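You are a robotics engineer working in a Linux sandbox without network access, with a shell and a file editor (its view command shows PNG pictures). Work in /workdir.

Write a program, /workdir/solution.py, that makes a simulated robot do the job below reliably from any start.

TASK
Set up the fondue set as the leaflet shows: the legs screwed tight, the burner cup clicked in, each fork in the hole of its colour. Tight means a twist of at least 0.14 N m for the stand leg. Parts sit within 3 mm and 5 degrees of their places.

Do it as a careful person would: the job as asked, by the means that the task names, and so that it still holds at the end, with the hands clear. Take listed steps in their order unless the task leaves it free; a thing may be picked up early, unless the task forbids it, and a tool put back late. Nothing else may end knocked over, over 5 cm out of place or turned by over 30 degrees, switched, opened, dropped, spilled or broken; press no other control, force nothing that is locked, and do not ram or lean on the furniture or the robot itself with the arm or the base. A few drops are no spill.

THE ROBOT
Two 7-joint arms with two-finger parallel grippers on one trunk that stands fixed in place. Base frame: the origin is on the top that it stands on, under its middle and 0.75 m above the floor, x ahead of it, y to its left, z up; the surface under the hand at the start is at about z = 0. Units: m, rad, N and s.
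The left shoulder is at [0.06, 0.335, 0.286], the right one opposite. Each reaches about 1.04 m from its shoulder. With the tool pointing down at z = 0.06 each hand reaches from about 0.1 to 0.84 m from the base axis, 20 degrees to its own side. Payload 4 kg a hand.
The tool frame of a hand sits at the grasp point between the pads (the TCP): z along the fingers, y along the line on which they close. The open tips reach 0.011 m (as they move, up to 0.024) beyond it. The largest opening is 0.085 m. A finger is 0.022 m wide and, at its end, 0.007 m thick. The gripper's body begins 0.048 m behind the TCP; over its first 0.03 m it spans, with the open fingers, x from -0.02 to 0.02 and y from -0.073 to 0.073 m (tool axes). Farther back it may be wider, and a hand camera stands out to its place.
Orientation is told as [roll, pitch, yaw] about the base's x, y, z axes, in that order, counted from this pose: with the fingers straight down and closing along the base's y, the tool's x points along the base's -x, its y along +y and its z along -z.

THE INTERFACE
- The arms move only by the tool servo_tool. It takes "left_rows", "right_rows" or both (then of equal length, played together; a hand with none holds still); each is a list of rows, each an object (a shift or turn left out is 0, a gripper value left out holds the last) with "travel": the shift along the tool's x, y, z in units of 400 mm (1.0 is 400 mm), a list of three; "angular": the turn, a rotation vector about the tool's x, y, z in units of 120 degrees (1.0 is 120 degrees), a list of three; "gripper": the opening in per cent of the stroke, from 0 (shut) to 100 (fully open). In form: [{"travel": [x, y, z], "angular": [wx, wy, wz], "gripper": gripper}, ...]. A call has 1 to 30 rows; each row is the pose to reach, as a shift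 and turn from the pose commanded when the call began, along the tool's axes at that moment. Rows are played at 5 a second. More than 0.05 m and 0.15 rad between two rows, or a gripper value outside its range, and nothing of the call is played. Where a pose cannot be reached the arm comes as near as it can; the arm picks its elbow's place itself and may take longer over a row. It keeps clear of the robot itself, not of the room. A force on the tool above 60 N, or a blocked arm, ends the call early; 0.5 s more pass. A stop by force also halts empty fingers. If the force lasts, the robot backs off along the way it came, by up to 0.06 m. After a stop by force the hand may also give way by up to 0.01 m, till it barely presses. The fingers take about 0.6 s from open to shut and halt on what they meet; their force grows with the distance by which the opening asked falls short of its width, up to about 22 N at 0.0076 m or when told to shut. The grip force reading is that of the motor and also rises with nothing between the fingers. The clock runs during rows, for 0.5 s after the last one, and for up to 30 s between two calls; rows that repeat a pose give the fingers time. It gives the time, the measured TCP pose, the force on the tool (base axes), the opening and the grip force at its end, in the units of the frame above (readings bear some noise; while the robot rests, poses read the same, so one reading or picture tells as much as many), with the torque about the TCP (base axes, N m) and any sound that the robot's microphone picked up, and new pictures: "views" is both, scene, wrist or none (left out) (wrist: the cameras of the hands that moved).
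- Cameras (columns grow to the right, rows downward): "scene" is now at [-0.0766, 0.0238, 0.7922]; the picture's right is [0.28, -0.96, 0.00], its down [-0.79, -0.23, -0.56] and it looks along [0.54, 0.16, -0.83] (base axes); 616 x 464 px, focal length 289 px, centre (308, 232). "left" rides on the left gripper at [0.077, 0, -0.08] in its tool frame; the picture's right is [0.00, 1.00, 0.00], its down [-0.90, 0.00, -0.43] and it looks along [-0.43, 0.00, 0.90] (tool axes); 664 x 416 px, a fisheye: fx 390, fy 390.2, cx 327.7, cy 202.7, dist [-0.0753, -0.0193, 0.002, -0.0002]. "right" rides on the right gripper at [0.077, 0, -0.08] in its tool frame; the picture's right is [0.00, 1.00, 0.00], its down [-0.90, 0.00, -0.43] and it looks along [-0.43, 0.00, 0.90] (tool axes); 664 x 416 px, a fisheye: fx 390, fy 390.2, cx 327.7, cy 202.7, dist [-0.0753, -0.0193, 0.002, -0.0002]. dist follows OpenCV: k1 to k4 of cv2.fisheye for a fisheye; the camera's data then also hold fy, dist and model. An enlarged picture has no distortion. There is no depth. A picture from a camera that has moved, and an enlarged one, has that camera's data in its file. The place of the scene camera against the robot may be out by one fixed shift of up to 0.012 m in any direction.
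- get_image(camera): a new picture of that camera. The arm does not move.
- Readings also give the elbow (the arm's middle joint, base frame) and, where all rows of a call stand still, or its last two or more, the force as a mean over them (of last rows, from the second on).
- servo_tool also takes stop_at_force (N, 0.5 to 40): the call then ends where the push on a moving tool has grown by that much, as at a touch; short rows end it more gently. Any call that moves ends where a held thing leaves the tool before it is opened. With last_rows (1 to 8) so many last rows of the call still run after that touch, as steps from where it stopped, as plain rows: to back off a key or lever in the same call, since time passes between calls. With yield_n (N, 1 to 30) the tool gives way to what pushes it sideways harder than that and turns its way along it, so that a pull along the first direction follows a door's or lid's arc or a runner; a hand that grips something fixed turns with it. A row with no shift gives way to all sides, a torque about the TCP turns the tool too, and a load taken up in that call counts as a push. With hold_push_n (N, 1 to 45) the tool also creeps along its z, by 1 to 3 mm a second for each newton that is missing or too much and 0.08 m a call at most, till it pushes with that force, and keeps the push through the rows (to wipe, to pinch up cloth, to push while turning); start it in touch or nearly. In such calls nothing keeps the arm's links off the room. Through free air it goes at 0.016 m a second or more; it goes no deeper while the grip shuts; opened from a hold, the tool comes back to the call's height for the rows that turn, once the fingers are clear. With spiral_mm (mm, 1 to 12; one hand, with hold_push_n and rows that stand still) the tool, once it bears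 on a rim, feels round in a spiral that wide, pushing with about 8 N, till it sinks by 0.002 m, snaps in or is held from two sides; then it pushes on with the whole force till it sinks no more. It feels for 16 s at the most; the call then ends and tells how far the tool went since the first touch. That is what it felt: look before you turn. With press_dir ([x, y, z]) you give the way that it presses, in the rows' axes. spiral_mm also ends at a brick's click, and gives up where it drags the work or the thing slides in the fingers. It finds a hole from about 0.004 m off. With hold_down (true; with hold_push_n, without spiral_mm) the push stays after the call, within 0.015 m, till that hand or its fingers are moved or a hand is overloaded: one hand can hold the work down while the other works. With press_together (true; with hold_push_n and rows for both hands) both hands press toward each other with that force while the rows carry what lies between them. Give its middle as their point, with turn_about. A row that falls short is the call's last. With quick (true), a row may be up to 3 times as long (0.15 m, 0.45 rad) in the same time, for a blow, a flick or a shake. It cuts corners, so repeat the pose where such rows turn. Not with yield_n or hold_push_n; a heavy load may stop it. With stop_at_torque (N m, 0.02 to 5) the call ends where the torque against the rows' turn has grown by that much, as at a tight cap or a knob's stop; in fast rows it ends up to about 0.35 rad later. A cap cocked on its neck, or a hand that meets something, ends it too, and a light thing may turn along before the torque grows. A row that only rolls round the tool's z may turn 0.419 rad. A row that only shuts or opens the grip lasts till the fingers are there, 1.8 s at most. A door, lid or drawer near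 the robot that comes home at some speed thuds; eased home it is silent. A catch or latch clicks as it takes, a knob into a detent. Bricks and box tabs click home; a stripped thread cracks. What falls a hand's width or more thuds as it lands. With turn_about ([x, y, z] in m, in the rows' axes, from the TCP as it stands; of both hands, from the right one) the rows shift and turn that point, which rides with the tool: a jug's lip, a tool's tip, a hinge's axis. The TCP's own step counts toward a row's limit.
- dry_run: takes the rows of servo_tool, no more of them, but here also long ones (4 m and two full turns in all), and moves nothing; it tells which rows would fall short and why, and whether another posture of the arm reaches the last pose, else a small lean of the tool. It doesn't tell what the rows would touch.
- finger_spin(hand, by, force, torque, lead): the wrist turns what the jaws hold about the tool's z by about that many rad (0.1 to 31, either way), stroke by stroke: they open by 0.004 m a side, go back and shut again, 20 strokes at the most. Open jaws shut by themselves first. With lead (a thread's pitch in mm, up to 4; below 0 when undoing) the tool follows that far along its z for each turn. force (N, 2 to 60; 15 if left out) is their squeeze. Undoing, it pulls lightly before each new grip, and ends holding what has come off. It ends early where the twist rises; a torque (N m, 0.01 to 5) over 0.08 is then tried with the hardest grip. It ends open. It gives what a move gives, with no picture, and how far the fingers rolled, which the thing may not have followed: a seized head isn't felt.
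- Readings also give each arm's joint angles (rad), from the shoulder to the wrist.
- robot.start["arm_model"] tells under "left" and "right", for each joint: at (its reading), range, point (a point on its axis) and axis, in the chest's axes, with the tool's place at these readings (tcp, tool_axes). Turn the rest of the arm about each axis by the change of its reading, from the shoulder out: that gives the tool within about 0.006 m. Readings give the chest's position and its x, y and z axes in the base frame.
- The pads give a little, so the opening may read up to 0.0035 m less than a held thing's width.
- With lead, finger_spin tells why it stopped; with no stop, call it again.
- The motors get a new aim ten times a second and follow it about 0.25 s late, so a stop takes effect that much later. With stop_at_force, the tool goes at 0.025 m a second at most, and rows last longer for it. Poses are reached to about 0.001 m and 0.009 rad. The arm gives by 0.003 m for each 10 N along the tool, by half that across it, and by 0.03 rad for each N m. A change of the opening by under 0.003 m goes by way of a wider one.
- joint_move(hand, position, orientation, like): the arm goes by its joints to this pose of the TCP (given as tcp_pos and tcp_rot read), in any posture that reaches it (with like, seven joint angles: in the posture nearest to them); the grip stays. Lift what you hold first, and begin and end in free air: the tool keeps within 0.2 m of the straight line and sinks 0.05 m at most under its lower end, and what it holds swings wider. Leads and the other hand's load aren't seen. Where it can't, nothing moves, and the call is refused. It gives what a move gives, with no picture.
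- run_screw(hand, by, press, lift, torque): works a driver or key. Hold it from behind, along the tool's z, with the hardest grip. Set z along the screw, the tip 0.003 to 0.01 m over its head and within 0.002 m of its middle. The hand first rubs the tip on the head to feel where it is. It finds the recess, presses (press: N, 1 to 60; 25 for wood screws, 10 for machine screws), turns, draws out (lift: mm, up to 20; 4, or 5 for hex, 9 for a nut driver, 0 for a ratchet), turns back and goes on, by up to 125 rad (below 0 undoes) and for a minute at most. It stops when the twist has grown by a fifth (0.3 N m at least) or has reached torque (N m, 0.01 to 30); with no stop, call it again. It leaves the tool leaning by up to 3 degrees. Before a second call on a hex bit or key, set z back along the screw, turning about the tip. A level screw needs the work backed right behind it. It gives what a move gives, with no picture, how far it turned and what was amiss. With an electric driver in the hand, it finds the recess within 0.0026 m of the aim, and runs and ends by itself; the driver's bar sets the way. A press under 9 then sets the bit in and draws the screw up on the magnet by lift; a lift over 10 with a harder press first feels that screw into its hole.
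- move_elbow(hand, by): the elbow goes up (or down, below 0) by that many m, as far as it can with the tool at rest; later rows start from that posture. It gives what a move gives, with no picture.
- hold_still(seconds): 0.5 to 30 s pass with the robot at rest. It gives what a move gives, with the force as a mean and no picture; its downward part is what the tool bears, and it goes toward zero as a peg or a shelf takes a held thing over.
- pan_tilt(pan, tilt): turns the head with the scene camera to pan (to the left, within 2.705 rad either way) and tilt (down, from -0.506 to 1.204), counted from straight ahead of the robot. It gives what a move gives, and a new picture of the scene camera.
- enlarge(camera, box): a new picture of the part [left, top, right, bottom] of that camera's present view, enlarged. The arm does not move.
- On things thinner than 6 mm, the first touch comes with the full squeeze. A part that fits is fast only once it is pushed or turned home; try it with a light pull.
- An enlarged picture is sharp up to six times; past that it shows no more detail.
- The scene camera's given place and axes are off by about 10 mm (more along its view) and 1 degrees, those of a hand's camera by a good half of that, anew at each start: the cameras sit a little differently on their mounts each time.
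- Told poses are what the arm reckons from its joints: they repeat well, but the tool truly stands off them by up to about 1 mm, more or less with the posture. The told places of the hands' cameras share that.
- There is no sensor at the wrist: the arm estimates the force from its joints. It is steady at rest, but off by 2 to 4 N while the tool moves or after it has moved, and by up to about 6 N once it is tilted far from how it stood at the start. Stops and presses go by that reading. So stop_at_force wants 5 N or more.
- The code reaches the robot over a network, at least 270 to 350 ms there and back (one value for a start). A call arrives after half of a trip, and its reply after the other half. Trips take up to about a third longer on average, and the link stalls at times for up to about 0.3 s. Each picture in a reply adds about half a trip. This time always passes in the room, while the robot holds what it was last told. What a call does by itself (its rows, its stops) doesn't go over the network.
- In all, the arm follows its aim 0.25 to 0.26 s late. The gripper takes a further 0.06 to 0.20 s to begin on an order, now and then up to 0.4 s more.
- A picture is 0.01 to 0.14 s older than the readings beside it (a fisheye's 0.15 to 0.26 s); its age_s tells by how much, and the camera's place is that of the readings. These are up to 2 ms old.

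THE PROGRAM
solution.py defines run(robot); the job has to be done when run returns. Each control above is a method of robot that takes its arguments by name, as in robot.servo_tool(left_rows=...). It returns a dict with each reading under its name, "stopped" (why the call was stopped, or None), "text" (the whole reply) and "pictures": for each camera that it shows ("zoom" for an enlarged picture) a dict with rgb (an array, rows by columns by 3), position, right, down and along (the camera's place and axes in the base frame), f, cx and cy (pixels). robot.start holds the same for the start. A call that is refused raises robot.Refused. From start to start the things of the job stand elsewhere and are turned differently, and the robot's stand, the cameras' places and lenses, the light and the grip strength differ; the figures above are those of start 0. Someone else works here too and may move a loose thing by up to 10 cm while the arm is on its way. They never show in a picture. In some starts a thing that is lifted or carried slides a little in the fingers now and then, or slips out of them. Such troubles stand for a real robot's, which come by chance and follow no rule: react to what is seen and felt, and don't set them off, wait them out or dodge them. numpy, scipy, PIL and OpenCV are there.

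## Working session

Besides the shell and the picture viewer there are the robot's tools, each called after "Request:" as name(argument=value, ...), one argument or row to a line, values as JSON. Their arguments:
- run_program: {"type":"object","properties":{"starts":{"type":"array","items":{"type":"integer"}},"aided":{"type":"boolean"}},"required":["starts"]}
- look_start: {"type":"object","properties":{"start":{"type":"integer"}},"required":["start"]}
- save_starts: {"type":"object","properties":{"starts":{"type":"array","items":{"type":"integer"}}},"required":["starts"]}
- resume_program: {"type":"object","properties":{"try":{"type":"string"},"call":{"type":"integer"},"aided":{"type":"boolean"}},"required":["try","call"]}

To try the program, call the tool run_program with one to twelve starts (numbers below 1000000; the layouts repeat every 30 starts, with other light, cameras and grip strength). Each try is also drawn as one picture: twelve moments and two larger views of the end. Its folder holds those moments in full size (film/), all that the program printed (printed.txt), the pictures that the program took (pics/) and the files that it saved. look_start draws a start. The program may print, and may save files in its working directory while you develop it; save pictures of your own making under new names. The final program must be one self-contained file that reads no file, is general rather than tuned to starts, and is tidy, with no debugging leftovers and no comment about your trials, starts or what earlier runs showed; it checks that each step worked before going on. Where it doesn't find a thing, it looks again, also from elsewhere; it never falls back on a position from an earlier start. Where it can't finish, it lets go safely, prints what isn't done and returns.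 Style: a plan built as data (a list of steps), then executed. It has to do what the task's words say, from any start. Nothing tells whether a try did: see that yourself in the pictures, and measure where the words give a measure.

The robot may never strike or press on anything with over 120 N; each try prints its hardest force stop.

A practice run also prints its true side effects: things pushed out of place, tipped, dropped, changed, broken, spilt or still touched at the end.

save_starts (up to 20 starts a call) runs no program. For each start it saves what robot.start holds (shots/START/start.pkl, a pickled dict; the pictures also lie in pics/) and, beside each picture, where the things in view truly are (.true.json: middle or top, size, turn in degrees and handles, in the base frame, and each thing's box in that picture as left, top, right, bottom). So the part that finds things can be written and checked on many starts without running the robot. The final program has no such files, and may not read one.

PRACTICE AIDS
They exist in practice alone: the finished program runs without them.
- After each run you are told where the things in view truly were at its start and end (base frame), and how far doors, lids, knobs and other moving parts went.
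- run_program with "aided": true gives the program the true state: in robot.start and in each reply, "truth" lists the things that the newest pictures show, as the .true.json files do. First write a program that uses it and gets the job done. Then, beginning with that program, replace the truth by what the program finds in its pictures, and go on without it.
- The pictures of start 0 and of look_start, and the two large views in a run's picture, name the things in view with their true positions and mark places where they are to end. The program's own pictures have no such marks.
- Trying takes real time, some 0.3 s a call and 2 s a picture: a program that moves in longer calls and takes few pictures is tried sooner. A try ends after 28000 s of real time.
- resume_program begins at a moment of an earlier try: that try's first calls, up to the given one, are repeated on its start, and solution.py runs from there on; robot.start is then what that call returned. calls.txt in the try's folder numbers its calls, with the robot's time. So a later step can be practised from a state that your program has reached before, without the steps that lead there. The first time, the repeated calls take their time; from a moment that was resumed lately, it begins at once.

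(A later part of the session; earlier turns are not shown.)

```bash
cd /workdir; cat src/b_parts.py; cat dev/_b.py; cat dev/t4.py; cat dev/t3.py
```

```text
# ------------------------------------------------------------------------------ the parts

@dataclass
class Hold:
    """How a part is held: across it, or by its wall at a radius from its axis."""
    width: float
    low: float              # height on the part that the fingertips reach down to
    slack: float            # how much wider than the part the fingers open
    radius: float = 0.0
    slope: float = 0.0      # of the wall
    bearings: tuple = tuple(around(24))
    bite: float = 0.008     # how far the fingertips reach past the point where they grip

    def overhang(self, tilt):
        return self.bite * abs(math.cos(tilt)) + 0.009 * abs(math.sin(tilt))

    def loosened(self):
        """The opening at which the fingers let go."""
        return self.width + min(self.slack, 0.012)


@dataclass
class Paint:
    """Points in or beside a part that show, or do not show, one of some colours."""
    colours: str
    points: np.ndarray
    wanted: bool = True


def dots(radius, *heights, count=8):
    """Points on circles round the axis; sizes in mm."""
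    return np.array([(radius * math.cos(a), radius * math.sin(a), z) for z in heights for a in around(count)]) / 1000


@dataclass
class Rest:
    """A way in which a part rests, and its colours then. The first of them lie over the origin."""
    pose: np.ndarray
    paint: tuple


def upright(*paint):
    return Rest(np.eye(4), paint)


def lying(middle, height, slope, *paint):
    """A part on its side, with a point of its axis at some height over the origin."""
    return Rest(shift(z=height) @ turn(X, math.pi / 2 + slope) @ shift(z=-middle), paint)


@dataclass
class Marks:
    """Colours that settle what an outline hardly tells, and the moves of the part that they choose among."""
    moves: list
    paint: tuple
    weight: float           # by how much less well the outline may fit where they put the part


@dataclass(eq=False)
class Kind:
    """The shape of a part, in a frame with z along its axis and the origin at its lower end."""
    name: str
    solids: list
    outline: Outline
    rests: list = None                   # the usual one first
    hold: Hold = None
    depth: float = 0.0                   # how far it goes into or over what takes it
    play: float = 0.003                  # from how far over its place it may be let go
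    period: float = 0.0                  # the turn after which it looks the same; 0 if it is round
    marks: Marks = None
    core: Paint = None                   # points that show its colour from every side
    underside: Outline = NO_OUTLINE      # edges that show only once it has fallen over
    spares: tuple = ()                   # other holds, for when it has fallen

    def rest_like(self, pose):
        return min(self.rests, key=lambda rest: np.abs(rest.pose - pose)[2, 2:] @ [1, 10])

    def on_table(self):
        """The pose in which it is best put down on the table."""
        return self.rests[-1 if self in FORKS else 0].pose

    def balls(self):
        return np.vstack([solid.balls() for solid in self.solids])

    def points(self, pose):
        """Points all over a part of this kind at some pose."""
        return apply(pose, self.balls()[:, :3])

    def turns(self, pose):
        """Poses, turned about the axis, that are as good as a given one."""
        return [pose @ turn(Z, angle) for angle in np.arange(0, 6.28, self.period or math.pi / 12)]

    def turned_like(self, pose, other):
        """Of the poses that are as good as a given one, the nearest to another."""
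        way = inverse(pose) @ other
        angle = math.atan2(way[1, 0] - way[0, 1], way[0, 0] + way[1, 1])
        return pose @ turn(Z, round(angle / self.period) * self.period if self.period else angle)

    def laid(self, pose):
        """A pose shifted so that the part touches the table, with its middle over the origin."""
        points = self.points(pose)
        return shift(*-points[:, :2].mean(0), -points[:, 2].min()) @ pose

    def bulk(self):
        return np.ptp(self.balls()[:, :3], axis=0).prod()


BOARD_TOP = 0.018
HOLDER_TOP = 0.128
STUDS = [apply(turn(Z, a - THIRD), [0.075, 0, 0]) for a in around(3)]     # first the one with least room round it
HOLES = [np.array([(k - 2.5) * 0.031, -0.155, 0]) for k in range(6)]
FORK_COLOURS = ("red", "yellow", "green", "blue", "white", "purple")
METAL = "grey dark"

BOARD = Kind(
    "board",
    [box((-0.1075, 0.1075), (-0.1845, 0.099), (0, 0.0165)), tube(0.029, 0.0335, BOARD_TOP, 0.0218),
     box((-0.105, 0.105), (-0.173, -0.137), (0.114, HOLDER_TOP))]
    + [tube(0, 0.005, BOARD_TOP, 0.114).at(shift(x, -0.155)) for x in (-0.097, 0.097)]
    + [tube(0, 0.003, BOARD_TOP, 0.028).at(shift(*stud)) for stud in STUDS],
    rectangle((-0.1077, 0.1077), (-0.1846, 0.0988), 0.0165, 0.016, 20)
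    + turned((40, 18), (34, 18), (33.5, 22), (29.8, 22), (28.5, 19.5), (28.5, 18), (20, 18), ridges=CONTOUR)
    + repeated(turned((9, 18), (3, 18), (3, 27.5), (1.9, 30), (0, 30), ridges=CONTOUR), [shift(*s) for s in STUDS])
    + repeated(turned((20, 128.4), (13.6, 128.4), (5.9, 128.4), (5.9, 125)), [shift(*hole) for hole in HOLES]))
LEG = Kind(
    "leg", [tube(0, 0.0126, 0, 0.014), tube(0, 0.008, 0, 0.08), tube(0, 0.004, 0, 0.089), tube(0, 0.0025, 0, 0.093)],
    turned((0, 0), (13, 0), (12.3, 14), (8, 14), (8, 80), (4, 80), (4, 87.8), (2.4, 93), (0, 93)),
    [upright(Paint(METAL, dots(5.5, 80)), Paint(METAL, dots(10, 14, count=12)), Paint(METAL, dots(19, 7, 80), False)),
     lying(0.045, 0.0102, 0.0625, Paint(METAL, dots(3, 39, 45, 51, count=2)),
           Paint(METAL, np.vstack([dots(3, 22, 30, 62, 74, count=2), dots(6, 7, count=2)])),
           Paint(METAL, np.vstack([dots(17, 28, 50, 72, count=2), dots(0, -9, 102, count=1)]), False))],
    Hold(0.016, 0.037, 0.022), depth=0.008, core=Paint(METAL, dots(3, *range(6, 80, 12), count=2)),
    spares=[Hold(0.016, low, 0.007) for low in (0.022, 0.037, 0.06)])
FOOT = Hold(0.0255, 0.002, 0.014, bearings=tuple(around(48)))     # the leg by its foot, which has eight flats
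CUP = Kind(
    "burner cup", [tube(0.023, 0.0277, 0, 0.024), tube(0, 0.027, 0, 0.004)],
    turned((0, 0), (27.6, 0), (28, 23), (27, 24), (23.1, 24), (23.1, 20)),
    [upright(Paint("dark", dots(20, 6, 18)), Paint("dark", dots(40, 12), False))],
    Hold(0.056, 0.007, 0.016), depth=0.004, core=Paint("dark", dots(23, 4, 20)),
    spares=[Hold(0.056, low, 0.007) for low in (0, 0.014)] + [Hold(0.0049, 0.012, 0.01, 0.0255)])
TIN = Kind(
    "fuel tin", [tube(0, 0.0224, 0, 0.037)],
    turned((0, 1), (22.4, 1), (22.4, 4.5), (22.4, 30.5), (22.4, 36))
    + turned((22.4, 37), (21.3, 38), (15.9, 38), (0, 38)),
    [upright(Paint("blue", dots(10, 38)), Paint("grey", dots(19, 38)))],
    Hold(0.045, 0.024, 0.016), depth=0.021, core=Paint("blue grey", dots(18, 7, 31)),
    spares=[Hold(0.045, low, 0.007) for low in (-0.002, 0.011, 0.024)])
DAMPER = Kind(
    "damper", [tube(0.023, 0.026, 0, 0.007), tube(0.009, 0.025, 0.007, 0.01), tube(0.009, 0.012, 0.007, 0.018)],
    turned((0, 0), (26.1, 0), (26.1, 7), (25, 10), (13, 10)) + turned((11, 18), (8.9, 18), (8.9, 15)),
    [upright(Paint(METAL, dots(20, 7, count=12)), Paint(METAL, dots(35, 5), False),
             Paint("dark", dots(20, 10), False))],
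    Hold(0.052, 0.0018, 0.016), depth=0.006, core=Paint(METAL, dots(21, 7, count=16)),
    underside=turned((9, 10), (9, 7), (12, 7)) + turned((23.2, 7), (23.2, 0), (26.1, 0)),
    spares=[Hold(0.052, low, 0.007) for low in (-0.008, 0.0018)] + [Hold(0.024, 0.0115, 0.008)])
RING = Kind(
    "pot ring",
    [tube(0.043, 0.049, 0, 0.016)]
    + [box((0.047, 0.068), (-0.008, 0.008), (0, 0.005)).at(turn(Z, a)) for a in around(3)]
    + [tube(0.0047, 0.0108, 0, 0.005).at(shift(*stud)) for stud in STUDS],
    turned((43, 3), (43, 0), (49, 0), (49, 15.8), (43, 15.8), (43, 13), ridges=CONTOUR)
    + repeated(turned((4.7, 3), (4.7, 0), (10.9, 0), (10.9, 5.2), (4.7, 5.2), (4.7, 3), ridges=CONTOUR).at(shift(0.075))
               + bar((0.051, 0.065), (-0.008, 0.008), (0.0005, 0.005)), [turn(Z, a) for a in around(3)]),
    [upright(Paint("dark", dots(46, 8, count=18)), Paint("dark", dots(26, 8), False),
             Paint("dark", np.vstack([dots(radius, 3, count=3) for radius in (60, 67, 83)])))],
    Hold(0.006, 0.002, 0.018, 0.046, bearings=tuple(a + b for a in around(3) for b in (-0.8, -0.52, -0.25))),
    depth=0.015, period=THIRD, core=Paint("dark", dots(46, 8, count=18)),
    spares=[Hold(0.006, low, 0.008, 0.046) for low in (-0.008, 0.002, 0.008)])
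HANDLE = tuple(Paint(METAL, np.array([(x, y, 0.05) for x in (0.078, 0.089, 0.1, 0.111) for y in across]), wanted)
               for across, wanted in (((-0.008, 0, 0.008), True), ((-0.014, 0.014), False)))
POT = Kind(
    "pot",
    [tube(0.052, 0.056, 0.012, 0.061, flare=0.08), tube(0, 0.052, 0.009, 0.013), tube(0, 0.042, 0, 0.012),
     box((0.058, 0.122), (-0.0095, 0.0095), (0.0422, 0.0565))],
    turned((42, 9), (54.2, 13), (58, 61), (53.9, 61), (53.5, 56))
    + bar((0.072, 0.115), (-0.0095, 0.0095), (0.0422, 0.0565)),
    [upright(Paint("red", dots(49, 20, 55)), Paint("red", dots(80, 36), False), HANDLE[0])],
    Hold(0.004, 0.04, 0.02, 0.0547, 0.08), depth=0.008, period=2 * math.pi,
    marks=Marks([turn(Z, angle - math.pi) for angle in around(600)], HANDLE, 1.0), core=Paint("red", dots(51, 16, 56)),
    underside=turned((0, 0), (39.3, 0), (42.5, 3), (42.5, 9), ridges=CONTOUR))
CROCK = Kind(
    "crock",
    [tube(0.0494, 0.0532, 0.045, 0.058), tube(0.05, 0.059, 0.0464, 0.0497), tube(0.0443, 0.0483, 0, 0.046, flare=0.22),
     tube(0, 0.041, 0, 0.005)],
    turned((52, 46.4), (59, 46.4), (59, 49.7), (53.2, 49.7), (53.2, 58), (49.4, 58), (49.4, 55)),
    [upright(Paint("grey", np.vstack([dots(30, 20), dots(51, 48)])), Paint("grey", dots(74, 40), False))],
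    Hold(0.0094, 0.044, 0.016, 0.0541), depth=0.046,
    core=Paint("grey", np.vstack([dots(38, 6), dots(51, 50)])),
    underside=turned((0, 0), (39.2, 0), (43.6, 3.8), (53, 41), ridges=CONTOUR))
LID = Kind(
    "lid",
    [tube(0, 0.0535, 0.006, 0.009), tube(0, 0.048, 0, 0.009), tube(0, 0.006, 0, 0.025), tube(0, 0.0115, 0.025, 0.036)],
    turned((48, 6), (53.9, 6), (53.9, 9), (12, 11), ridges=CONTOUR)
    + turned((6, 25.3), (11.8, 25.3), (11.8, 34.6), (9.9, 37), (0, 37), ridges=CONTOUR),
    [upright(Paint("red", dots(46, 8, count=12)), Paint("red", dots(65, 8), False), Paint("dark", dots(6, 31)))],
    Hold(0.024, 0.018, 0.02), depth=0.006, core=Paint("red", dots(47, 7, count=16)),
    underside=turned((0, 0), (46.5, 0), (48.5, 2), (48.5, 6), ridges=CONTOUR),
    spares=[Hold(0.024, 0.022, 0.008), Hold(0.009, 0.0045, 0.014, 0.034, math.pi / 2)])


def fork(colour):
    shade = colour.replace("white", "grey")
    paint = [Paint(shade, dots(2, 136, 142, count=2)), Paint(shade, dots(3, 108, 122, 156, 170, count=2))]
    paint += [Paint(METAL, dots(0, 12, 40, 60, 86, 95, count=1)), Paint("grey", dots(7, 30, 70, count=2), False)]
    ends = (Paint(shade, dots(3, 103, 106, 109, 168, 171, 174, count=2)),
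            Paint(shade, dots(3, 180, 183, 186, count=2), False))
    beside = dots(13, 70, 95, 120, 135, count=2)
    return Kind(
        f"{colour} fork",
        [tube(0, 0.0037, 0, 0.022), tube(0, 0.0017, 0, 0.09), tube(0, 0.0042, 0.09, 0.101),
         tube(0, 0.006, 0.101, 0.175)],
        turned((1.8, 24), (1.8, 82), (4.2, 89.5), (4.2, 101), (6.5, 101), (6.5, 173.6), (5, 176.4), (0, 177),
               ridges=CONTOUR)
        + repeated(straight((0.0034, 0, 0.006), (0.0036, 0, 0.023), X, X + Y, 5), [np.eye(4), turn(Z, math.pi)]),
        [lying(0.139, 0.022, 0, *paint, Paint("wood", beside, False)),
         lying(0.139, 0.0065, 0, *paint, Paint("wood", beside))],
        Hold(0.013, 0.119, 0.006), depth=0.101, play=0.08,
        marks=Marks([shift(z=z) for z in np.arange(-0.016, 0.0161, 0.001)], ends, 0.05),
        core=Paint(shade, dots(2, *range(106, 173, 11), count=2)),
        spares=[Hold(0.013, low, 0.005, bite=bite) for low in (0.104, 0.122, 0.14, 0.158) for bite in (0.008, 0.004)]
        + [Hold(0.0034, low, 0.0035, bite=0.004) for low in (0.03, 0.066)])


FORKS = [fork(colour) for colour in FORK_COLOURS]
CRADLE = [box((-0.02, 0.02), (-0.022, -0.018), (0.043, 0.18))]     # a fork's share of its rack, in the fork's frame
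CRADLE += [box((-0.02, 0.02), (-0.022, -0.006), (z, z + 0.008)) for z in (0.05, 0.107, 0.147)]
CRADLE += [box((x, x + 0.008), (-0.022, 0.004), (z, z + 0.008)) for x in (-0.02, 0.012) for z in (0.05, 0.147)]
PROPPED = shift(0.004, 0, 0.007) @ turn(Z, -math.pi / 2) @ turn(X, math.pi / 3)     # how the leaflet's face leans
LEAFLET = Kind(
    "leaflet", [box((-0.21, 0.21), (0, 0.297), (-0.2, 0)).at(PROPPED)],
    rectangle((-0.21, 0.21), (0, 0.297), 0, 0, 30).at(PROPPED))


@dataclass(eq=False)
class Part:
    name: str
    kind: Kind
    pose: np.ndarray = None     # None while it has not been found
    sure: float = 0.0           # how well it was made out, from 0 to 1
    lost_at: np.ndarray = None  # where to look first for a part that went missing
    fitted: bool = False
    fallen: bool = False        # whether it may rest any way and on anything

    def solids(self):
        return [] if self.pose is None else [solid.at(self.pose) for solid in self.kind.solids]

    def lose(self, fallen=False):
        self.lost_at, self.pose, self.sure, self.fitted = self.middle() * [1, 1, 0], None, 0.0, False
        self.fallen |= fallen

    def middle(self):
        return apply(self.pose, [0, 0, self.kind.hold.low])


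STAND = [tube(0, 0.052, 0, 0.05), box((-0.09, 0.045), (-0.035, 0.035), (0, 0.13))]
STAND += [capsule((0.06, y, 0), (0.06, y, 0.29), 0.052) for y in (-0.33, 0.33)]
TABLE = box((-2, 2), (-2, 2), (-1, 0))
MAST = capsule((-0.02, 0, 0.1), (-0.09, 0, 0.85), 0.045)
BEHIND = box((-2, -0.19), (-2, 2), (-1, 2))     # with the elbow this far back, joint_move takes postures of its own


def room(board):
    """The walls and the counter round the table, in whose middle the board is laid out."""
    solids = [box((-2, 2), (-1.6, -0.58), (-1, 2)), box((0.33, 1.3), (-2, 2), (-1, 2)),
              box((-0.3, 0.4), (0.595, 1.3), (-1, 0.19))]
    return [solid.at(shift(*apply(board, [0, -0.0425, 0]))) for solid in solids] + [BEHIND]


ROLLS = (0.0, 0.15, -0.15, 0.27, -0.27, 0.37, -0.37)     # how far from level the fingers may close on a lying part


def grasps(part, hold, tilt):
    """Tool poses that hold the part, with the tool tilted about the line its fingers close on."""
    pose, bearings, tools = part.pose, hold.bearings, []
    if 0.5 < lean(pose) < 2.6 and hold.slope < 1:
        level = math.atan2(pose[2, 1], pose[2, 0])
        bearings = [level + roll + side for roll in ROLLS for side in (0, math.pi)]
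    for bearing in bearings:
        end = pose @ turn(Z, bearing) @ shift(0, hold.radius, hold.low) @ turn(X, -hold.slope)
        slant = tilt + math.atan2(end[2, 0], end[2, 2])
        spot = end @ shift(z=hold.overhang(slant)) @ turn(Y, slant)
        spot[2, 3] = max(spot[2, 3], 0.0015 + hold.overhang(tilt))
        tools.append(spot @ DOWN @ shift(z=hold.bite - fingertip(hold.width)))
    return tools
import sys; sys.argv=['t4.py','c','4','0','damper']
exec(open('/workdir/dev/t4.py').read())
for s in (3,11,20):
    T=things(s); start=pickle.load(open(f'/workdir/shots/{s}/start.pkl','rb')); m=M(globals(),start); FLOOR[0]=None
    job=Job(m,PLAN); job.do(PLAN[0]); b=job.bench; step=[st for st in PLAN if st.part=='damper'][0]; part=job.parts['damper']; k=part.kind
    for st in PLAN[1:PLAN.index(step)]:
        p=job.parts[st.part]; p.pose=b.board.pose@job.place(st); p.fitted=True
    part.pose=shift(*part.pose[:2,3])@k.laid(turn(X,np.pi)); part.fallen=True
    job.pick(part,list); load=job.load; ob=job.obstacles(load.hand)
    builtins.print(s,EV[-1],load.held[:3,3]*1e3)
    for t in (1.2,1.12,1.04,-1.2,-.88):
        rest=k.laid(turn(Y,t)@DOWN@load.held); fp=job.free_places(k,rest)
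        tl=rest@inverse(load.held); low=(carried(tl,gripper_balls(load.hold.loosened()))@[0,0,1,-1]).min()
        builtins.print('  ',t,'lean %.0f low %.1f'%(np.degrees(lean(rest)),low*1e3),len(fp),sum(best_place(load,g,ob) is not None for g in fp[:20]))
# kinematic test of picking fallen parts. usage: t4.py tag seed count names(comma)|all
import sys; args=sys.argv[:]; sys.argv=[args[0],args[1]]
exec(open('/workdir/dev/t3.py').read())
LEANS={'burner cup':(90,180),'fuel tin':(90,180),'damper':(149,180),'pot ring':(180,),'crock':(70,),'pot':(86,),'first leg':(93.6,),'third leg':(93.6,),'red fork':(90,),'purple fork':(90,),'lid':(147,)}
TIP={CUP:(70,108),TIN:(50,130),DAMPER:(76,76),RING:(80,80),CROCK:(55,100),POT:(55,100),LID:(70,70)}
SIDE={CUP:90,TIN:90,CROCK:70,POT:86}
EV=[]; FLOOR=[None]
def locate(self,pics,part,near): part.pose=FLOOR[0]; part.sure=1
Bench.locate=locate
_s0=Bench.search
Bench.search=lambda self,pic,parts: _s0(self,pic,parts) if FLOOR[0] is None else None
_lg=Job.let_go
def lg(self):
    load=self.load; pose=load.hand.pose@load.held; k=load.part.kind; a=np.degrees(lean(pose)); EV.append('down %.0f (tool %.2f)'%(a,np.pi-lean(load.hand.pose)))
    b=90 if k not in TIP else 0 if a<TIP[k][0] else SIDE.get(k,180) if a<TIP[k][1] else 180
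    ax=unit(np.cross(Z,pose[:3,2])+1e-9*X); mid=k.points(pose).mean(0)*[1,1,0]
    FLOOR[0]=shift(*mid)@k.laid(turn(ax,np.radians(b-a))@pose)
    return _lg(self)
Job.let_go=lg
_pk=Job.take
def pk(self,part,goals):
    h=_pk(self,part,goals); EV.append('take(%s %s tilt %.2f slant %.2f)'%(h.name[0],[id(x) for x in [part.kind.hold,*part.kind.spares]].index(id(self.load.hold)),np.pi-lean(h.pose),np.arccos(-self.load.held[2,2]))); return h
Job.take=pk
rng=np.random.default_rng(int(args[2]))
for _ in range(int(args[3])):
  for name,leans in LEANS.items():
    if args[4]!='all' and name not in args[4].split(','): continue
    for ln in leans:
        s=int(rng.integers(30)); T=things(s); start=pickle.load(open(f'/workdir/shots/{s}/start.pkl','rb')); m=M(globals(),start); FLOOR[0]=None; EV.clear()
        job=Job(m,PLAN); job.do(PLAN[0]); b=job.bench; step=[st for st in PLAN if st.part==name][0]; part=job.parts[name]; k=part.kind
        for st in PLAN[1:PLAN.index(step)]:
            p=job.parts[st.part]; p.pose=b.board.pose@job.place(st); p.fitted=True
        if k is LEG:
            for p in b.parts:
                if p.kind is LEG and p is not part and not p.fitted: p.pose=shift(.3,5)
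        old=part.pose[:3,3]*[1,1,0]; there=(b.board.pose@job.place(step))[:3,3]*[1,1,0]; ob=Obstacles(b.solids(part)+b.room)
        for tries in range(999):
            at=old+rng.uniform(0,1)*(there-old)+rng.normal(0,.04,3)*[1,1,0]
            if (np.abs(apply(inverse(b.board.pose),at)[:2]-[0,-.0425])<[.108,.142]).all(): at[2]=BOARD_TOP
            pose=shift(*at)@k.laid(turn(Z,rng.uniform(0,6.3))@turn(X,np.radians(ln))@turn(Z,rng.uniform(0,6.3) if k is not POT else rng.uniform(0,3.1)))
            if ob.gaps(carried(pose,k.balls())).min()>0.0005: break
        FLOOR[0]=pose; part.pose=pose; part.lose(True); t0=time.process_time(); tt=m.t
        _p=builtins.print; said=[]; print=lambda *a:said.append(a[0].split(':')[1][:45])
        if len(args)>5 and args[5] not in f'{s} {name} {ln}': continue
        try: job.do(step); res='OK'
        except Hopeless as e: res='FAIL '+str(e)
        _p(s,name,ln,np.round(apply(inverse(b.board.pose),at)*1e3),res,'|',' '.join(EV),said[:2],'t %.0f cpu %.0f'%(m.t-tt,time.process_time()-t0),flush=True)
# kinematic run with vision stubbed by truth
import os,sys,time,pickle; os.environ['OUTTXT']='/tmp/out%s.txt'%sys.argv[1]; os.environ['CALLS']='/tmp/calls.pk'; os.environ['CASES']='/tmp/cases.pk'
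sys.path.insert(0,'/workdir/dev'); from mock import Mock; from lay import things
exec(open('/workdir/solution.py').read())
KN={'stand leg':LEG,'burner cup':CUP,'fuel tin':TIN,'burner damper':DAMPER,'pot ring':RING,'fondue pot':POT,'dip crock':CROCK,'fondue lid':LID}
src=open('/workdir/dev/S.py').read(); exec(src[src.index('def truth_pose'):src.index('STARTS')])
class M(Mock):
    def finger_spin(s,**k): s.t+=120; r=s.reply('rose to the torque',''); r['fingers rolled']=25; return r
    def servo_tool(s,**k):
        job=JOB[0]; h='left' if 'left_rows' in k else 'right'; rows=k[h+'_rows']
        if k.get('stop_at_force')==TOUCH:
            n=len(rows); step=np.linalg.norm(rows[0]['travel'])*.4; k[h+'_rows']=rows[:n-round(.006/step)]
        r=Mock.servo_tool(s,**k); r['heard']='snap'
        if rows[-1].get('gripper')==0: s.op[h]=r[h+'_opening']=CUR[0].width
        r[h+'_grasp_force']=30; r[h+'_elbow']=[0,0,0]
        if 'stop_at_torque' in k: r['stopped']='torque'
        return r
CUR=[None]; _r=Job.reach
def reach(self,part,choose): r=_r(self,part,choose); CUR[0]=r[1]; return r
Job.reach=reach
_np=Job.nip
Job.nip=lambda *a:_np(*a) or True
def fb(self,pic):
    t=[t for t in T if t['name']=='fondue base'][0]; self.board.pose=shift(t['centre'][0],t['centre'][1]+.0425); self.room=room(self.board.pose); self.leaflet.pose=self.board.pose@shift(.13,-.03); return True
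def search(self,pic,parts):
    L=[truth_pose(t) for t in T if t['name'] in KN or 'fondue fork' in t['name']]
    for p in self.parts:
        m=[x for x in L if x[0] is p.kind]
        if p.pose is None:
            if m: p.pose=m[0][1]; p.sure=1
            else: p.pose=shift(.3,5+len(p.name)); p.sure=1; P('missing',p.name)
        if m: L[:]=[x for x in L if x is not m[0]]
def sits(self,pics,part,place,leeway): part.fitted=True; part.pose=part.kind.turned_like(self.board.pose@place,part.pose); return True
def rh(s,p): s.holes=dict(zip(FORKS,HOLES)); return True
Bench.read_holes=rh
Bench.calibrate=lambda s,p:True; Bench.search=search; Bench.review=lambda *a:None; Bench.pinpoint=lambda *a:True
Bench.in_hand=lambda s,p,part,held:held; Bench.track_board=lambda s,p:s.board.pose; Bench.sits=sits
for s in map(int,sys.argv[2:]):
    T=things(s); start=pickle.load(open(f'/workdir/shots/{s}/start.pkl','rb')); m=M(globals(),start); t0=time.process_time(); P('#### start',s)
    builtins.print('start',s,len(T),end=': '); run(m); builtins.print('   t %.0f calls %d cpu %.0f'%(m.t,m.n,time.process_time()-t0),flush=True)
```

```bash
cd /workdir; ls runs | tail -20; ls runs/030_start300 | head; cat runs/030_start300/printed.txt | head -40
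```

```text
029_start15
029_start17
029_start18
029_start20
029_start21
029_start4
029_start6
029_start9
030_start300
030_start303
030_start306
030_start311
030_start313
030_start314
030_start315
030_start316
030_start317
030_start319
030_start321
030_start323
calls.txt
film
film.png
pics
printed.txt
solution.py
Setback (put the red fork into its hole): the right arm was stopped: stopped (right hand): the held thing left the tool; the commanded pose is now the measured one.
Setback (put the yellow fork into its hole): the yellow fork is still awkward to take.
Setback (put the yellow fork into its hole): the yellow fork is still awkward to take.
Setback (put the yellow fork into its hole): the yellow fork is still awkward to take.
Setback (put the yellow fork into its hole): the yellow fork is still awkward to take.
Setback (put the yellow fork into its hole): the yellow fork is still awkward to take.
Setback (put the yellow fork into its hole): the yellow fork is still awkward to take.
Setback (put the yellow fork into its hole): the yellow fork is still awkward to take.
Setback (put the yellow fork into its hole): the yellow fork is still awkward to take.
Stopped: it failed too often. Not done: put the yellow fork into its hole; put the green fork into its hole; put the blue fork into its hole; put the white fork into its hole; put the purple fork into its hole; look the set over; clear the hands away.
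```

```bash
cd /workdir; wc -l runs/030_start300/calls.txt; grep -n "left the tool" runs/030_start300/calls.txt | cut -c1-300; head -3 runs/030_start300/calls.txt | cut -c1-400; cat src/d_hand.py
```

```text
1099 runs/030_start300/calls.txt
1 1.9 s servo_tool
2 5.4 s joint_move
3 8.4 s joint_move


# ------------------------------------------------------------------------------ moving a hand

class Link:
    """Calls to the robot, its latest readings and the sounds that it has heard."""

    def __init__(self, robot):
        self.robot = robot
        self.readings, self.heard = robot.start, set()

    def call(self, control, **arguments):
        try:
            reply = getattr(self.robot, control)(**arguments)
        except self.robot.Refused as refusal:
            raise Setback(f"{control} was refused: {refusal}") from None
        if "left_tcp_pos" in reply:
            self.readings = reply
        self.heard.update(str(reply.get("heard", "")).replace(",", " ").split())
        return reply


class Hand:
    """One arm with its gripper and camera."""

    def __init__(self, link, name):
        self.link, self.name = link, name
        start = link.robot.start
        self.arm = Arm(start["arm_model"][name], np.array(start["chest position"]))
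        self.lens = Lens(link, name, self.pose, [0.005] * 3 + [0.01] * 3)
        self.chance = np.random.default_rng(0)

    def reading(self, key):
        return np.array(self.link.readings[f"{self.name}_{key}"])

    @property
    def pose(self):
        axes = Rotation.from_euler("xyz", self.reading("tcp_rot")).as_matrix()
        return frame(self.reading("tcp_pos"), axes) @ DOWN

    @property
    def posture(self):
        return self.reading("joint angles")

    @property
    def opening(self):
        return float(self.reading("opening"))

    def solids(self, posture):
        """This arm as an obstacle for the other one."""
        points, _, tool = (a[0] for a in self.arm.forward(posture[None]))
        palm = apply(tool, [[0, 0, -0.06]])[0]
        return [capsule(points[1], points[3], 0.07), capsule(points[3], points[5], 0.07),
                capsule(points[5], palm, 0.07), Solid(shift(*palm), (0, 0, 0), skin=0.12)]

    def look(self, points):
        return self.lens.look(self.pose, points, self.opening)

    def look_wide(self):
        return self.look(apply(self.pose, [[0.16, y, 0.2] for y in (-0.19, 0.19)] + [[-0.15, 0, 0.2]]))

    # -- planning

    def options(self, poses, obstacles):
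        """Postures for the first pose from which all poses are reached, and what each costs."""
        nothing = np.zeros((0, 7)), np.zeros(0)
        found = [self.arm.postures(pose) for pose in poses]
        if any(f is None for f in found):
            return nothing
        postures, links = np.array([f[0] for f in found]), np.array([f[1] for f in found])
        slack = self.arm.slack(postures).min(0)
        usable = (slack.min(-1) > 0.08) & (np.abs(postures - postures[0]).max((0, 3)) < 1.3)
        if not usable.any():
            return nothing
        gaps = obstacles.gaps(links.reshape(-1, 4), 0.08).reshape(links.shape[:3]).min((0, 2))
        usable &= gaps > 0
        cost = (np.maximum(0.6 - slack[..., [0, 2, 4, 6]], 0).sum(-1) * 2
                + np.maximum(0.25 - slack[..., [1, 3, 5]], 0).sum(-1) * 3
                + np.abs(SWIVELS) * 0.7 + np.maximum(0.06 - gaps, 0) * 15
                + np.maximum(0.4 - np.abs(postures[..., 5]).min(0), 0) * 3)
        return postures[0][usable], cost[usable]

    def can_follow(self, posture, poses, obstacles):
        """Whether the arm goes through some poses well within its range, clear of things and with its wrist bent."""
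        for pose in poses:
            posture = self.arm.settle(posture, pose)
            points = self.arm.forward(posture[None])[0]
            gap = obstacles.gaps(link_balls(self.arm.shoulder, points[:, 3], points[:, 5]).reshape(-1, 4)).min()
            if self.arm.slack(posture).min() < 0.15 or gap < 0.02 or abs(posture[5]) < 0.5:
                return False
        return True

    def bulk(self, postures, balls):
        """For each of some postures, balls that fill the arm and what its tool carries."""
        points, _, tools = self.arm.forward(postures)
        links = link_balls(self.arm.shoulder, points[:, 3], points[:, 5])
        return np.concatenate([links, [carried(tool, balls) for tool in tools]], axis=1)

    def passes(self, start, end, balls, obstacles):
        """Whether the joints' straight way between two postures is free."""
        bulk = self.bulk(np.linspace(start, end, 2 + int(np.abs(end - start).max() / 0.05)), balls)
        middle_first = np.argsort(np.abs(np.arange(len(bulk)) - len(bulk) / 2))
        return all(obstacles.gaps(bulk[k], 0.001).min() > 0 for k in middle_first)

    def route(self, goal, balls, solids, margin):
        """Postures to pass on a free way from the present posture to the goal; none if no way is found."""
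        start = self.posture
        obstacles = Obstacles(solids).grown(margin, np.vstack(self.bulk(np.array([start, goal]), balls)))

        def free(*postures):
            return all(self.passes(a, b, balls, obstacles) for a, b in zip(postures, postures[1:]))

        if free(start, goal):
            return [goal]
        ends = self.arm.forward(np.array([start, goal]))[2]
        for height in (0.05, 0.1, 0.16):
            above = [self.arm.settle(q, raised(end, height)) for q, end in zip((start, goal), ends)]
            if self.arm.slack(np.array(above)).min() > 0.04:
                for way in ([above[0]], [above[1]], above):
                    if free(start, *way, goal):
                        return way + [goal]
        for spread in np.linspace(0.1, 0.7, 400):
            detour = self.chance.normal(0, spread, 7) * [1, 1, 0.5, 1, 0.5, 0.5, 0.3]
            for way in ([(start + goal) / 2 + detour], [start + detour, goal + detour]):
                if self.arm.slack(np.array(way)).min() > 0.1 and free(way[0], way[-1]) and free(start, *way, goal):
                    return way + [goal]
        return []

    # -- moving

    def swing(self, goal, depth=0):
        """Go to a posture by the joints, in pieces that keep the tool near a straight line."""
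        start = self.posture
        tools = self.arm.forward(np.linspace(start, goal, 9))[2]
        places = tools[:, :3, 3]
        bow = np.linalg.norm(places - np.linspace(places[0], places[-1], 9), axis=1).max()
        sag = min(places[0, 2], places[-1, 2]) - places[:, 2].min()
        if depth >= 3 or (bow < 0.1 and sag < 0.025 and np.abs(goal - start).max() < 2.4):
            rpy = Rotation.from_matrix((tools[-1] @ DOWN)[:3, :3]).as_euler("xyz")
            try:
                reply = self.link.call("joint_move", hand=self.name, position=places[-1].tolist(),
                                       orientation=rpy.tolist(), like=goal.tolist())
            except Setback:
                if depth >= 3:
                    raise
            else:
                if reply["stopped"]:
                    raise Setback(f"the {self.name} arm was stopped: {reply['stopped']}")
                return
        self.swing((start + goal) / 2, depth + 1)
        self.swing(goal, depth + 1)

    def rows(self, rows, **how):
        return self.link.call("servo_tool", **{f"{self.name}_rows": rows}, views="none", **how)

    def slide(self, goal, step=0.025, **how):
        """Move the tool in a straight line; the reply tells whether something stopped it."""
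        while True:
            way = untwist(inverse(self.pose) @ goal)
            count = max(1, math.ceil(np.linalg.norm(way[:3]) / step), math.ceil(np.linalg.norm(way[3:]) / 0.1))
            rows = [{"travel": (way[:3] * k / count / 0.4).tolist(), "angular": (way[3:] * k / count / THIRD).tolist()}
                    for k in range(1, min(count, 30) + 1)]
            reply = self.rows(rows, **how)
            if count <= 30 or reply["stopped"] or "out of reach" in reply["text"]:
                return reply

    def nudge(self, move):
        """Shift and turn the tool in its own axes, without undoing what it has given way."""
        self.slide(self.pose @ move)

    def go(self, goal, step=0.025, **how):
        """Move in a straight line through free air and make sure of arriving."""
        reply = self.slide(goal, step, **how)
        distance, angle = apart(self.pose, goal)
        if distance > 0.004 or angle > 0.03:
            raise Setback(f"the {self.name} hand fell short by {distance:.3f} m: {reply['stopped'] or 'no stop'}")

    def ease(self, goal, force):
        """Move slowly in a straight line near other things. False if one of them stopped the tool."""
        return not self.slide(goal, 0.005, stop_at_force=force)["stopped"] or apart(self.pose, goal)[0] < 0.003

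    def steady(self, goal):
        """Go to a pose and trim away what the arm's sag leaves over."""
        self.go(goal)
        for _ in range(2):
            distance, angle = apart(self.pose, goal)
            if distance > 0.0003 or angle > 0.003:
                self.slide(goal)

    def grip(self, opening):
        return self.rows([{"gripper": float(np.clip(100 * opening / STROKE, 0, 100))}])
```

```bash
cd /workdir; cat src/f_bench.py
```

```text
# ------------------------------------------------------------------------------ what is on the table

class Bench:
    """Where the board, the leaflet and the parts are known to be."""

    def __init__(self, parts):
        self.board, self.leaflet = Part("board", BOARD), Part("leaflet", LEAFLET)
        self.parts, self.room = parts, []
        self.holes = {}     # for each kind of fork, the place of its hole on the board
        self.rack = []      # the solids of the rack in which the forks lie at first

    def solids(self, *without):
        things = [self.board, self.leaflet, *self.parts]
        return STAND + self.rack + [solid for thing in things if thing not in without for solid in thing.solids()]

    def note_rack(self):
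        """The rack is under the forks that lie level and clear of the table."""
        forks = [part.pose for part in self.parts if part.kind in FORKS]
        self.rack = [solid.at(pose) for pose in forks if pose[2, 1] > 0.95 and pose[2, 3] > 0.015 for solid in CRADLE]

    def lost(self):
        return [part for part in self.parts if part.pose is None]

    def sighting(self, picture, part, body):
        outline = part.kind.outline + part.kind.underside if part.fallen else part.kind.outline
        return Sighting(picture, outline, body, part.kind.solids, self.solids(part) + picture.fingers)

    def best_fit(self, picture, part, starts, spans, step):
        """The pose, shifted from one of some starts along the spans, whose edges fit best."""
        shifts, fits = lattice(step, *spans), []
        for start in starts:
            scores = self.sighting(picture, part, lambda: start).scores(shifts, step)
            fits.append((scores.max(), shift(*shifts[scores.argmax()]) @ start))
        return max(fits, key=lambda fit: fit[0])[1]

    def find_board(self, picture):
        """Find the board and the leaflet behind it in a picture of the head's camera."""
        starts = [shift(0.4, y) @ turn(Z, yaw) for y in (-0.3, 0, 0.3) for yaw in np.arange(-0.3, 0.31, 0.1)]
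        board = Guess(self.best_fit(picture, self.board, starts, (0.18 * X, 0.16 * Y), 0.006), FLAT)
        sighting = self.sighting(picture, self.board, lambda: board.pose)
        refine([sighting], [board, picture.lens.mount], (5, 4, 3, 3, 2, 2))
        if sighting.support() < 0.7:
            return False
        self.board.pose, self.room = board.pose, room(board.pose)
        starts = [board.pose @ shift(0.14, -0.03) @ turn(Z, yaw) for yaw in np.arange(-0.12, 0.13, 0.03)]
        leaflet = Guess(self.best_fit(picture, self.leaflet, starts, (0.04 * X, 0.14 * Y), 0.004), FLAT)
        sighting = self.sighting(picture, self.leaflet, lambda: leaflet.pose)
        refine([sighting], [leaflet], (4, 3, 2, 2))
        self.leaflet.pose = leaflet.pose
        return sighting.support() > 0.5

    def calibrate(self, pictures):
        """Fit the hands' cameras to their own fingers and to the board, and the board with them."""
        sightings, mounts = [], {picture.lens.mount: picture.lens.mount.values.copy() for picture in pictures}
        for picture in pictures:
            fingers = Sighting(picture, finger_outline(picture.opening), lambda tool=picture.carrier: tool)
            if not picture.lens.mount.values.any():
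                shifts = lattice(0.0012, 0.011 * X, 0.011 * Y, 0.011 * Z)
                scores = fingers.scores(shifts @ picture.carrier[:3, :3].T, 0.0012)
                picture.lens.mount.values[:3] = -shifts[scores.argmax()]
                refine([fingers], [picture.lens.mount], (6, 6, 4, 3, 2, 2))
            sightings.append(fingers)
        starts = [self.board.pose @ turn(Z, yaw) for yaw in np.arange(-0.06, 0.07, 0.02)]
        board = Guess(self.best_fit(pictures[-1], self.board, starts, (0.05 * X, 0.05 * Y), 0.002), FLAT)
        sightings += [self.sighting(picture, self.board, lambda: board.pose) for picture in pictures]
        refine(sightings, [board, *mounts], (10, 8, 6, 4, 3, 2, 2))
        if min(sighting.support() for sighting in sightings) < 0.48:
            for mount, values in mounts.items():
                mount.values = values
            return False
        self.leaflet.pose = board.pose @ inverse(self.board.pose) @ self.leaflet.pose
        self.board.pose, self.room = board.pose, room(board.pose)
        return True

    def read_holes(self, pictures):
        """Tell by the holes' colours which fork goes where; False if the pictures leave it in doubt."""
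        for picture in pictures:
            self.take_white(picture)
        discs = apply(self.board.pose, np.array(HOLES)[:, None] + dots(10, 1000 * HOLDER_TOP, count=16))
        paints = [fork.rests[0].paint[0] for fork in FORKS]
        shares = np.max([[picture.share(paint, discs) for paint in paints] for picture in pictures], axis=0)
        forks, holes = linear_sum_assignment(shares, maximize=True)
        self.holes = {FORKS[k]: HOLES[hole] for k, hole in zip(forks, holes)}
        return np.sort(shares[forks, holes])[1] > 0.6

    def move_board(self, pose):
        """The board has been seen at a pose; what is fitted to it goes along."""
        pose = shift(*pose[:2, 3]) @ turn(Z, heading(pose[:, 0]))
        for part in self.parts:
            if part.fitted:
                part.pose = pose @ inverse(self.board.pose) @ part.pose
        self.board.pose = pose

    def track_board(self, pictures):
        """The board's pose as these pictures show it, or None if they show that it is gone."""
        known, found, best = self.board.pose, None, 0.45
        if len(self.sighting(pictures[0], self.board, lambda: known).rows) < 40:
            return known
        for span, step, swing, doubt in ((0, 0.002, 0, 0), (0.016, 0.002, 0.06, 0.03), (0.11, 0.004, 0.3, 0.15)):
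            starts = [known @ turn(Z, yaw) for yaw in np.arange(-swing, swing + 0.01, 0.03)]
            start = self.best_fit(pictures[0], self.board, starts, (span * X, span * Y), step)
            board = Guess(start, (0.003, 0.003, 0.0007, 0.002, 0.002, 0.01))
            sightings = [self.sighting(picture, self.board, lambda: board.pose) for picture in pictures]
            refine(sightings, [board], (8, 6, 4, 3, 2))
            if (support := sightings[0].support() - doubt) > best:
                found, best = board.pose, support
            if best > 0.68:
                break
        if found is not None:
            self.move_board(found)
        return found

    # -- loose parts

    def table(self, picture, step):
        """Points of the table top and the board that lie in the picture, near enough to make things out."""
        points = apply(self.board.pose, [-0.07, -0.0425, 0]) + lattice(step, 0.38 * X, 0.6 * Y)
        on_board = (np.abs(apply(inverse(self.board.pose), points)[:, :2] - [0, -0.0425]) < [0.108, 0.142]).all(1)
        points[on_board, 2] = BOARD_TOP
        near = np.linalg.norm(points - picture.pose[:3, 3], axis=1) < 1.9e-3 * picture.focal
        return points[near & picture.holds(picture.spots(points))]

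    def take_white(self, picture):
        """Learn from the bare table how the picture's camera shows colours."""
        points = self.table(picture, 0.02)
        points = points[(points[:, 2] < 0.01) & unhidden(points, picture.pose[:3, 3], self.solids() + picture.fingers)]
        if len(points) > 100 or picture.lens.wood is None:
            picture.lens.wood = np.median(sample(picture.rgb, picture.spots(points)[None])[0], 0).astype(np.float32)

    def candidates(self, picture, part, count=4):
        """Poses on the table at which the picture shows the part's colours, each with its odds."""
        kind, others, found = part.kind, self.solids(part), []
        table = self.table(picture, 0.004)
        if part.lost_at is None:
            table = table[table[:, 2] < 0.01]
        for rest in kind.rests[:1 if part.lost_at is None else None]:
            core = apply(rest.pose, rest.paint[0].points)
            places = table[picture.share(rest.paint[0], table[:, None] + core) > 0.55]
            if not len(places):
                continue
            middles = places + core.mean(0)
            places = places[(Obstacles(others).gaps(np.c_[middles, np.zeros(len(middles))]) > 0.003)
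                            & unhidden(middles, picture.pose[:3, 3], others + picture.fingers)]
            period = kind.period if lean(rest.pose) < 1 else 2 * math.pi
            poses = [turn(Z, yaw) @ rest.pose for yaw in np.arange(0, period + 0.01, 0.08)]
            scores = np.array([np.prod([picture.share(paint, places[:, None] + apply(pose, paint.points))
                                        for paint in rest.paint], axis=0) for pose in poses])
            best = scores.max(0)
            for k in peaks(places, best, 0.025, count):
                plateau = (best > 0.85 * best[k]) & (np.linalg.norm(places - places[k], axis=1) < 0.025)
                k = np.linalg.norm(places - places[plateau].mean(0), axis=1).argmin()
                yaws = np.flatnonzero(scores[:, k] >= best[k])
                odds = 1.0 if rest is kind.rests[0] else 0.85
                found.append((best[k], odds, shift(*places[k]) @ poses[yaws[len(yaws) // 2]]))
        found.sort(key=lambda entry: -entry[0])
        return [(odds, pose) for score, odds, pose in found[:count] if score > max(0.2, 0.6 * found[0][0])]

    def lay(self, pictures, part, start, spreads, pivot, reaches):
        """Refine one guess of a part's pose. Returns how well it then fits the best picture, and the pose."""
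        guess = Guess(start, spreads, pivot)
        sightings = [self.sighting(picture, part, lambda: guess.pose) for picture in pictures]
        refine(sightings, [guess], reaches)
        return max(sighting.support() for sighting in sightings), guess.pose

    def fit(self, pictures, part, start, spreads, pivot=None, reaches=(20, 16, 12, 9, 6, 4, 3, 2)):
        """Lay a part's outline on some pictures. Returns how well it fits (0 to 1), and the part's pose."""
        fits = [self.lay(pictures, part, start, spreads, pivot, reaches)]
        if part.kind is RING and 0.3 < fits[0][0] < 0.8:    # its hoop may fit while its eyes do not
            turned = [fits[0][1] @ turn(Z, yaw) for yaw in np.arange(-THIRD / 2, THIRD / 2, 0.02)]
            start = self.best_fit(pictures[0], part, turned, (0.002 * X, 0.002 * Y), 0.001)
            fits.append(self.lay(pictures, part, start, spreads, pivot, NEAR))
        return max(fits, key=lambda fit: fit[0])

    def judge(self, picture, part, start, at_rest=True):
        """How sure the picture makes it (0 to 1) that the part is near a pose, and where."""
        middle = shift(*apply(start, [0, 0, part.kind.hold.low]))
        yaws = (0, -0.025, 0.025, -0.05, 0.05) if lean(start) > 1 else (0,)
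        starts = [middle @ turn(Z, yaw) @ inverse(middle) @ start for yaw in yaws]
        pose = self.best_fit(picture, part, starts, (0.01 * X, 0.01 * Y), 0.002)
        shares = [self.sighting(picture, part, lambda: pose).shown()]
        if shares[0] < 0.3:
            return 0.0, start
        support, pose = self.fit([picture], part, pose, FLAT, reaches=NEAR)
        if part.kind.marks and support > 0.3:
            if (marked := read_marks([picture], part.kind.marks, pose)) is None:
                shares.append(0.55)
            elif (other := self.fit([picture], part, marked, FLAT, reaches=NEAR))[0] > support - part.kind.marks.weight:
                support, pose = other
        if at_rest and start[2, 3] < 0.04:
            shares += [picture.share(paint, apply(pose, paint.points)) for paint in part.kind.rest_like(start).paint]
        return support * np.prod(np.minimum(np.array(shares) / 0.7, 1)), pose

    def search(self, picture, parts):
        """Look for some parts in a picture, the large ones first, and keep the surest finds."""
        self.take_white(picture)
        for part in sorted(parts, key=lambda part: (-part.kind.bulk(), part.sure)):
            for odds, start in self.candidates(picture, part):
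                sure, pose = self.judge(picture, part, start)
                if odds * sure > max(part.sure, 0.55):
                    part.sure, part.pose = odds * sure, pose

    def review(self, picture, wanted):
        """Check that a wanted part, and the loose ones in full view, are still in their places."""
        self.take_white(picture)
        for part in self.parts:
            if part.pose is None or (part.fitted and part is not wanted):
                continue
            near = np.linalg.norm(part.middle() - picture.pose[:3, 3]) < 0.4
            if part is wanted or (near and self.sighting(picture, part, lambda: part.pose).shown() > 0.85):
                sure, pose = self.judge(picture, part, part.pose, not part.fallen)
                if sure > 0.4:
                    part.sure, part.pose = sure, pose
                elif part is wanted or sure < 0.25:
                    part.lose()
        self.search(picture, [part for part in self.parts
                              if not part.fallen and (part.pose is None or (part is wanted and part.kind in FORKS))])

    def pinpoint(self, picture, part):
        """Measure a part from close by; False if it is not where it was."""
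        free = part.fallen or lean(part.pose) > 1
        spreads = (0.002, 0.002, 0.002, 0.01, 0.01, 0.02) if free else (0.002, 0.002, 0, 0, 0, 0.02)
        support, pose = self.fit([picture], part, part.pose, spreads, shift(*part.middle()))
        if support > 0.4:
            part.pose = pose
        return support > 0.4

    # -- parts that have fallen

    def tumbles(self, pictures, part, near, step=0.004):
        """Poses round a point at which all pictures show the part's colour, each with shifts that do as well."""
        core, counts = part.kind.core, np.array([85, 85, 57])
        grid = (np.moveaxis(np.indices(counts), 0, -1) - counts // 2 * [1, 1, 0]) * step + near
        hull = np.mean([picture.share(core, grid[..., None, :]) for picture in pictures], axis=0) ** 2
        hull[hull > 0.3] *= Obstacles(self.solids(part)).gaps(np.c_[grid[hull > 0.3], 0 * hull[hull > 0.3]]) > -0.001
        hull = np.uint8(250 / len(core.points) * hull * (1 - 0.7 * uniform_filter(hull, 25)))
        hull[..., -1] = 0
        poses = [turn(Z, k * 2.4) @ turn(X, math.acos(height)) @ shift(*-core.points.mean(0))
                 for k, height in enumerate(np.linspace(-1, 1, 260))]
        maps = []
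        for pose in poses:
            offsets = np.round(apply(pose, core.points) / step).astype(int)
            maps.append(sum(np.roll(hull, -offset, (0, 1, 2)) for offset in offsets))
            maps[-1][..., :max(round(-part.kind.points(pose)[:, 2].min() / step) - 1, 0)] = 0
        grid, maps = grid.reshape(-1, 3), np.reshape(maps, (len(poses), -1))
        best = maps.max(0)
        for peak in peaks(grid, best, 0.04, 4):
            close = np.flatnonzero(np.linalg.norm(grid - grid[peak], axis=1) < 0.03)
            for pose, scores in zip(poses, maps[:, close]):
                if scores.max() > max(0.8 * best[peak], 0.6 * best.max(), 90):
                    places = grid[close[scores > 0.8 * scores.max()]]
                    yield shift(*places.mean(0)) @ pose, places - places.mean(0)

    def weigh(self, pictures, part, start):
        """How well a part that rests near some pose fits two of the pictures at least, how many of its edges
        they should show, and its pose."""
        spreads = 0.004, 0.004, 0.004, 0.1, 0.1, 0.1
        pose = self.fit(pictures, part, start, spreads, shift(*part.kind.points(start).mean(0)), (8, 6, 5, 4, 3, 2))[1]
        if part.kind.marks and (marked := read_marks(pictures, part.kind.marks, pose)) is not None:
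            pose = marked
        elif part.kind.period:
            starts = [pose @ turn(Z, angle) for angle in np.arange(0, part.kind.period, 0.05)]
            pose = self.best_fit(pictures[0], part, starts, (), 0.002)
        pose = self.fit(pictures, part, pose, spreads, shift(*part.kind.points(pose).mean(0)), NEAR)[1]
        sightings = [self.sighting(picture, part, lambda: pose) for picture in pictures]
        supports = sorted(sighting.support() * min(sighting.shown() / 0.5, 1) for sighting in sightings)
        gap = Obstacles(self.solids(part, self.leaflet) + [TABLE]).gaps(carried(pose, part.kind.balls())).min()
        return np.mean(supports[-2:]) - 30 * max(-gap - 0.003, 0), sum(len(s.rows) for s in sightings), pose

    def locate(self, pictures, part, near):
        """Look for a part that may rest any way and on anything, in pictures from several sides of a point.
        An earlier find that they do not bear out is kept as a doubtful one."""
        if len(pictures) < 2:
            return
        fits = []
        for start, shifts in self.tumbles(pictures, part, near):
            scores = sum(self.sighting(picture, part, lambda: start).scores(shifts, 0.004) for picture in pictures)
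            fits.append((scores.max(), shift(*shifts[scores.argmax()]) @ start))
        starts = [pose for _, pose in sorted(fits, key=lambda fit: -fit[0])[:24]]
        starts += [] if part.pose is None else [part.pose]
        fits = [fit for start in starts if (fit := self.weigh(pictures, part, start))[0] > 0.6]
        earlier = min(part.sure, 0.5), 0, part.pose
        part.sure, _, part.pose = max(fits, key=lambda fit: (fit[0] - 0.5) * fit[1], default=earlier)

    # -- parts in the hand and in their places

    def in_hand(self, pictures, part, held):
        """The pose of a held part in the tool's axes, or None if the pictures do not show it."""
        pads, start = pictures[0].carrier @ shift(z=0.012), pictures[0].carrier @ held
        spreads = 0.002, 0.0005, 0.002, 0.02, 0.03, 0.02
        for searched in (False, True):
            support, pose = self.fit(pictures, part, start, spreads, pads)
            if support > 0.5:
                turned = [pose @ turn(Z, yaw) for yaw in (-0.045, 0.045) if part.kind.marks and part.kind.period]
                fits = [(support + 0.03, pose)] + [self.fit(pictures, part, other, spreads, pads) for other in turned]
                return inverse(pictures[0].carrier) @ max(fits, key=lambda fit: fit[0])[1]
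            if not searched:
                starts = [pads @ turn(Y, angle) @ inverse(pads) @ start for angle in np.arange(-0.6, 0.61, 0.04)]
                start = self.best_fit(pictures[0], part, starts, 0.03 * pads[:3, [0, 2]].T, 0.0015)
        return None

    def sits(self, pictures, part, place, leeway):
        """Whether the pictures show the part in its place on the board. Its pose is set as they show it."""
        board = self.track_board(pictures)
        if board is None:
            raise Setback("the board is not where it was")
        kind, spreads = part.kind, (0.002, 0.002, 0.0015, 0.03, 0.03, 0.05)
        start = goal = kind.turned_like(board @ place, part.pose)
        part.fitted = False
        for searched in (False, True):
            support, pose = self.fit(pictures, part, start, spreads)
            if support > 0.5 and kind.marks and kind.period:
                if (marked := read_marks(pictures, kind.marks, pose)) is None:
                    return False
                support, pose = self.fit(pictures, part, marked, spreads)
            if support > 0.5:
                distance, angle = apart(pose, kind.turned_like(goal, pose))
                part.sure, part.fitted = 1.0, distance < leeway and angle < 0.06
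                part.pose = kind.turned_like(self.board.pose @ place, goal) if part.fitted else pose
                break
            if not searched:
                starts = [raised(goal, height) @ turn(Z, yaw) for height in (0, 0.005, 0.01, 0.015)
                          for yaw in (np.arange(-0.3, 0.31, 0.06) if kind.period else [0])]
                start = self.best_fit(pictures[0], part, starts, (0.015 * X, 0.015 * Y), 0.0015)
        return part.fitted
```

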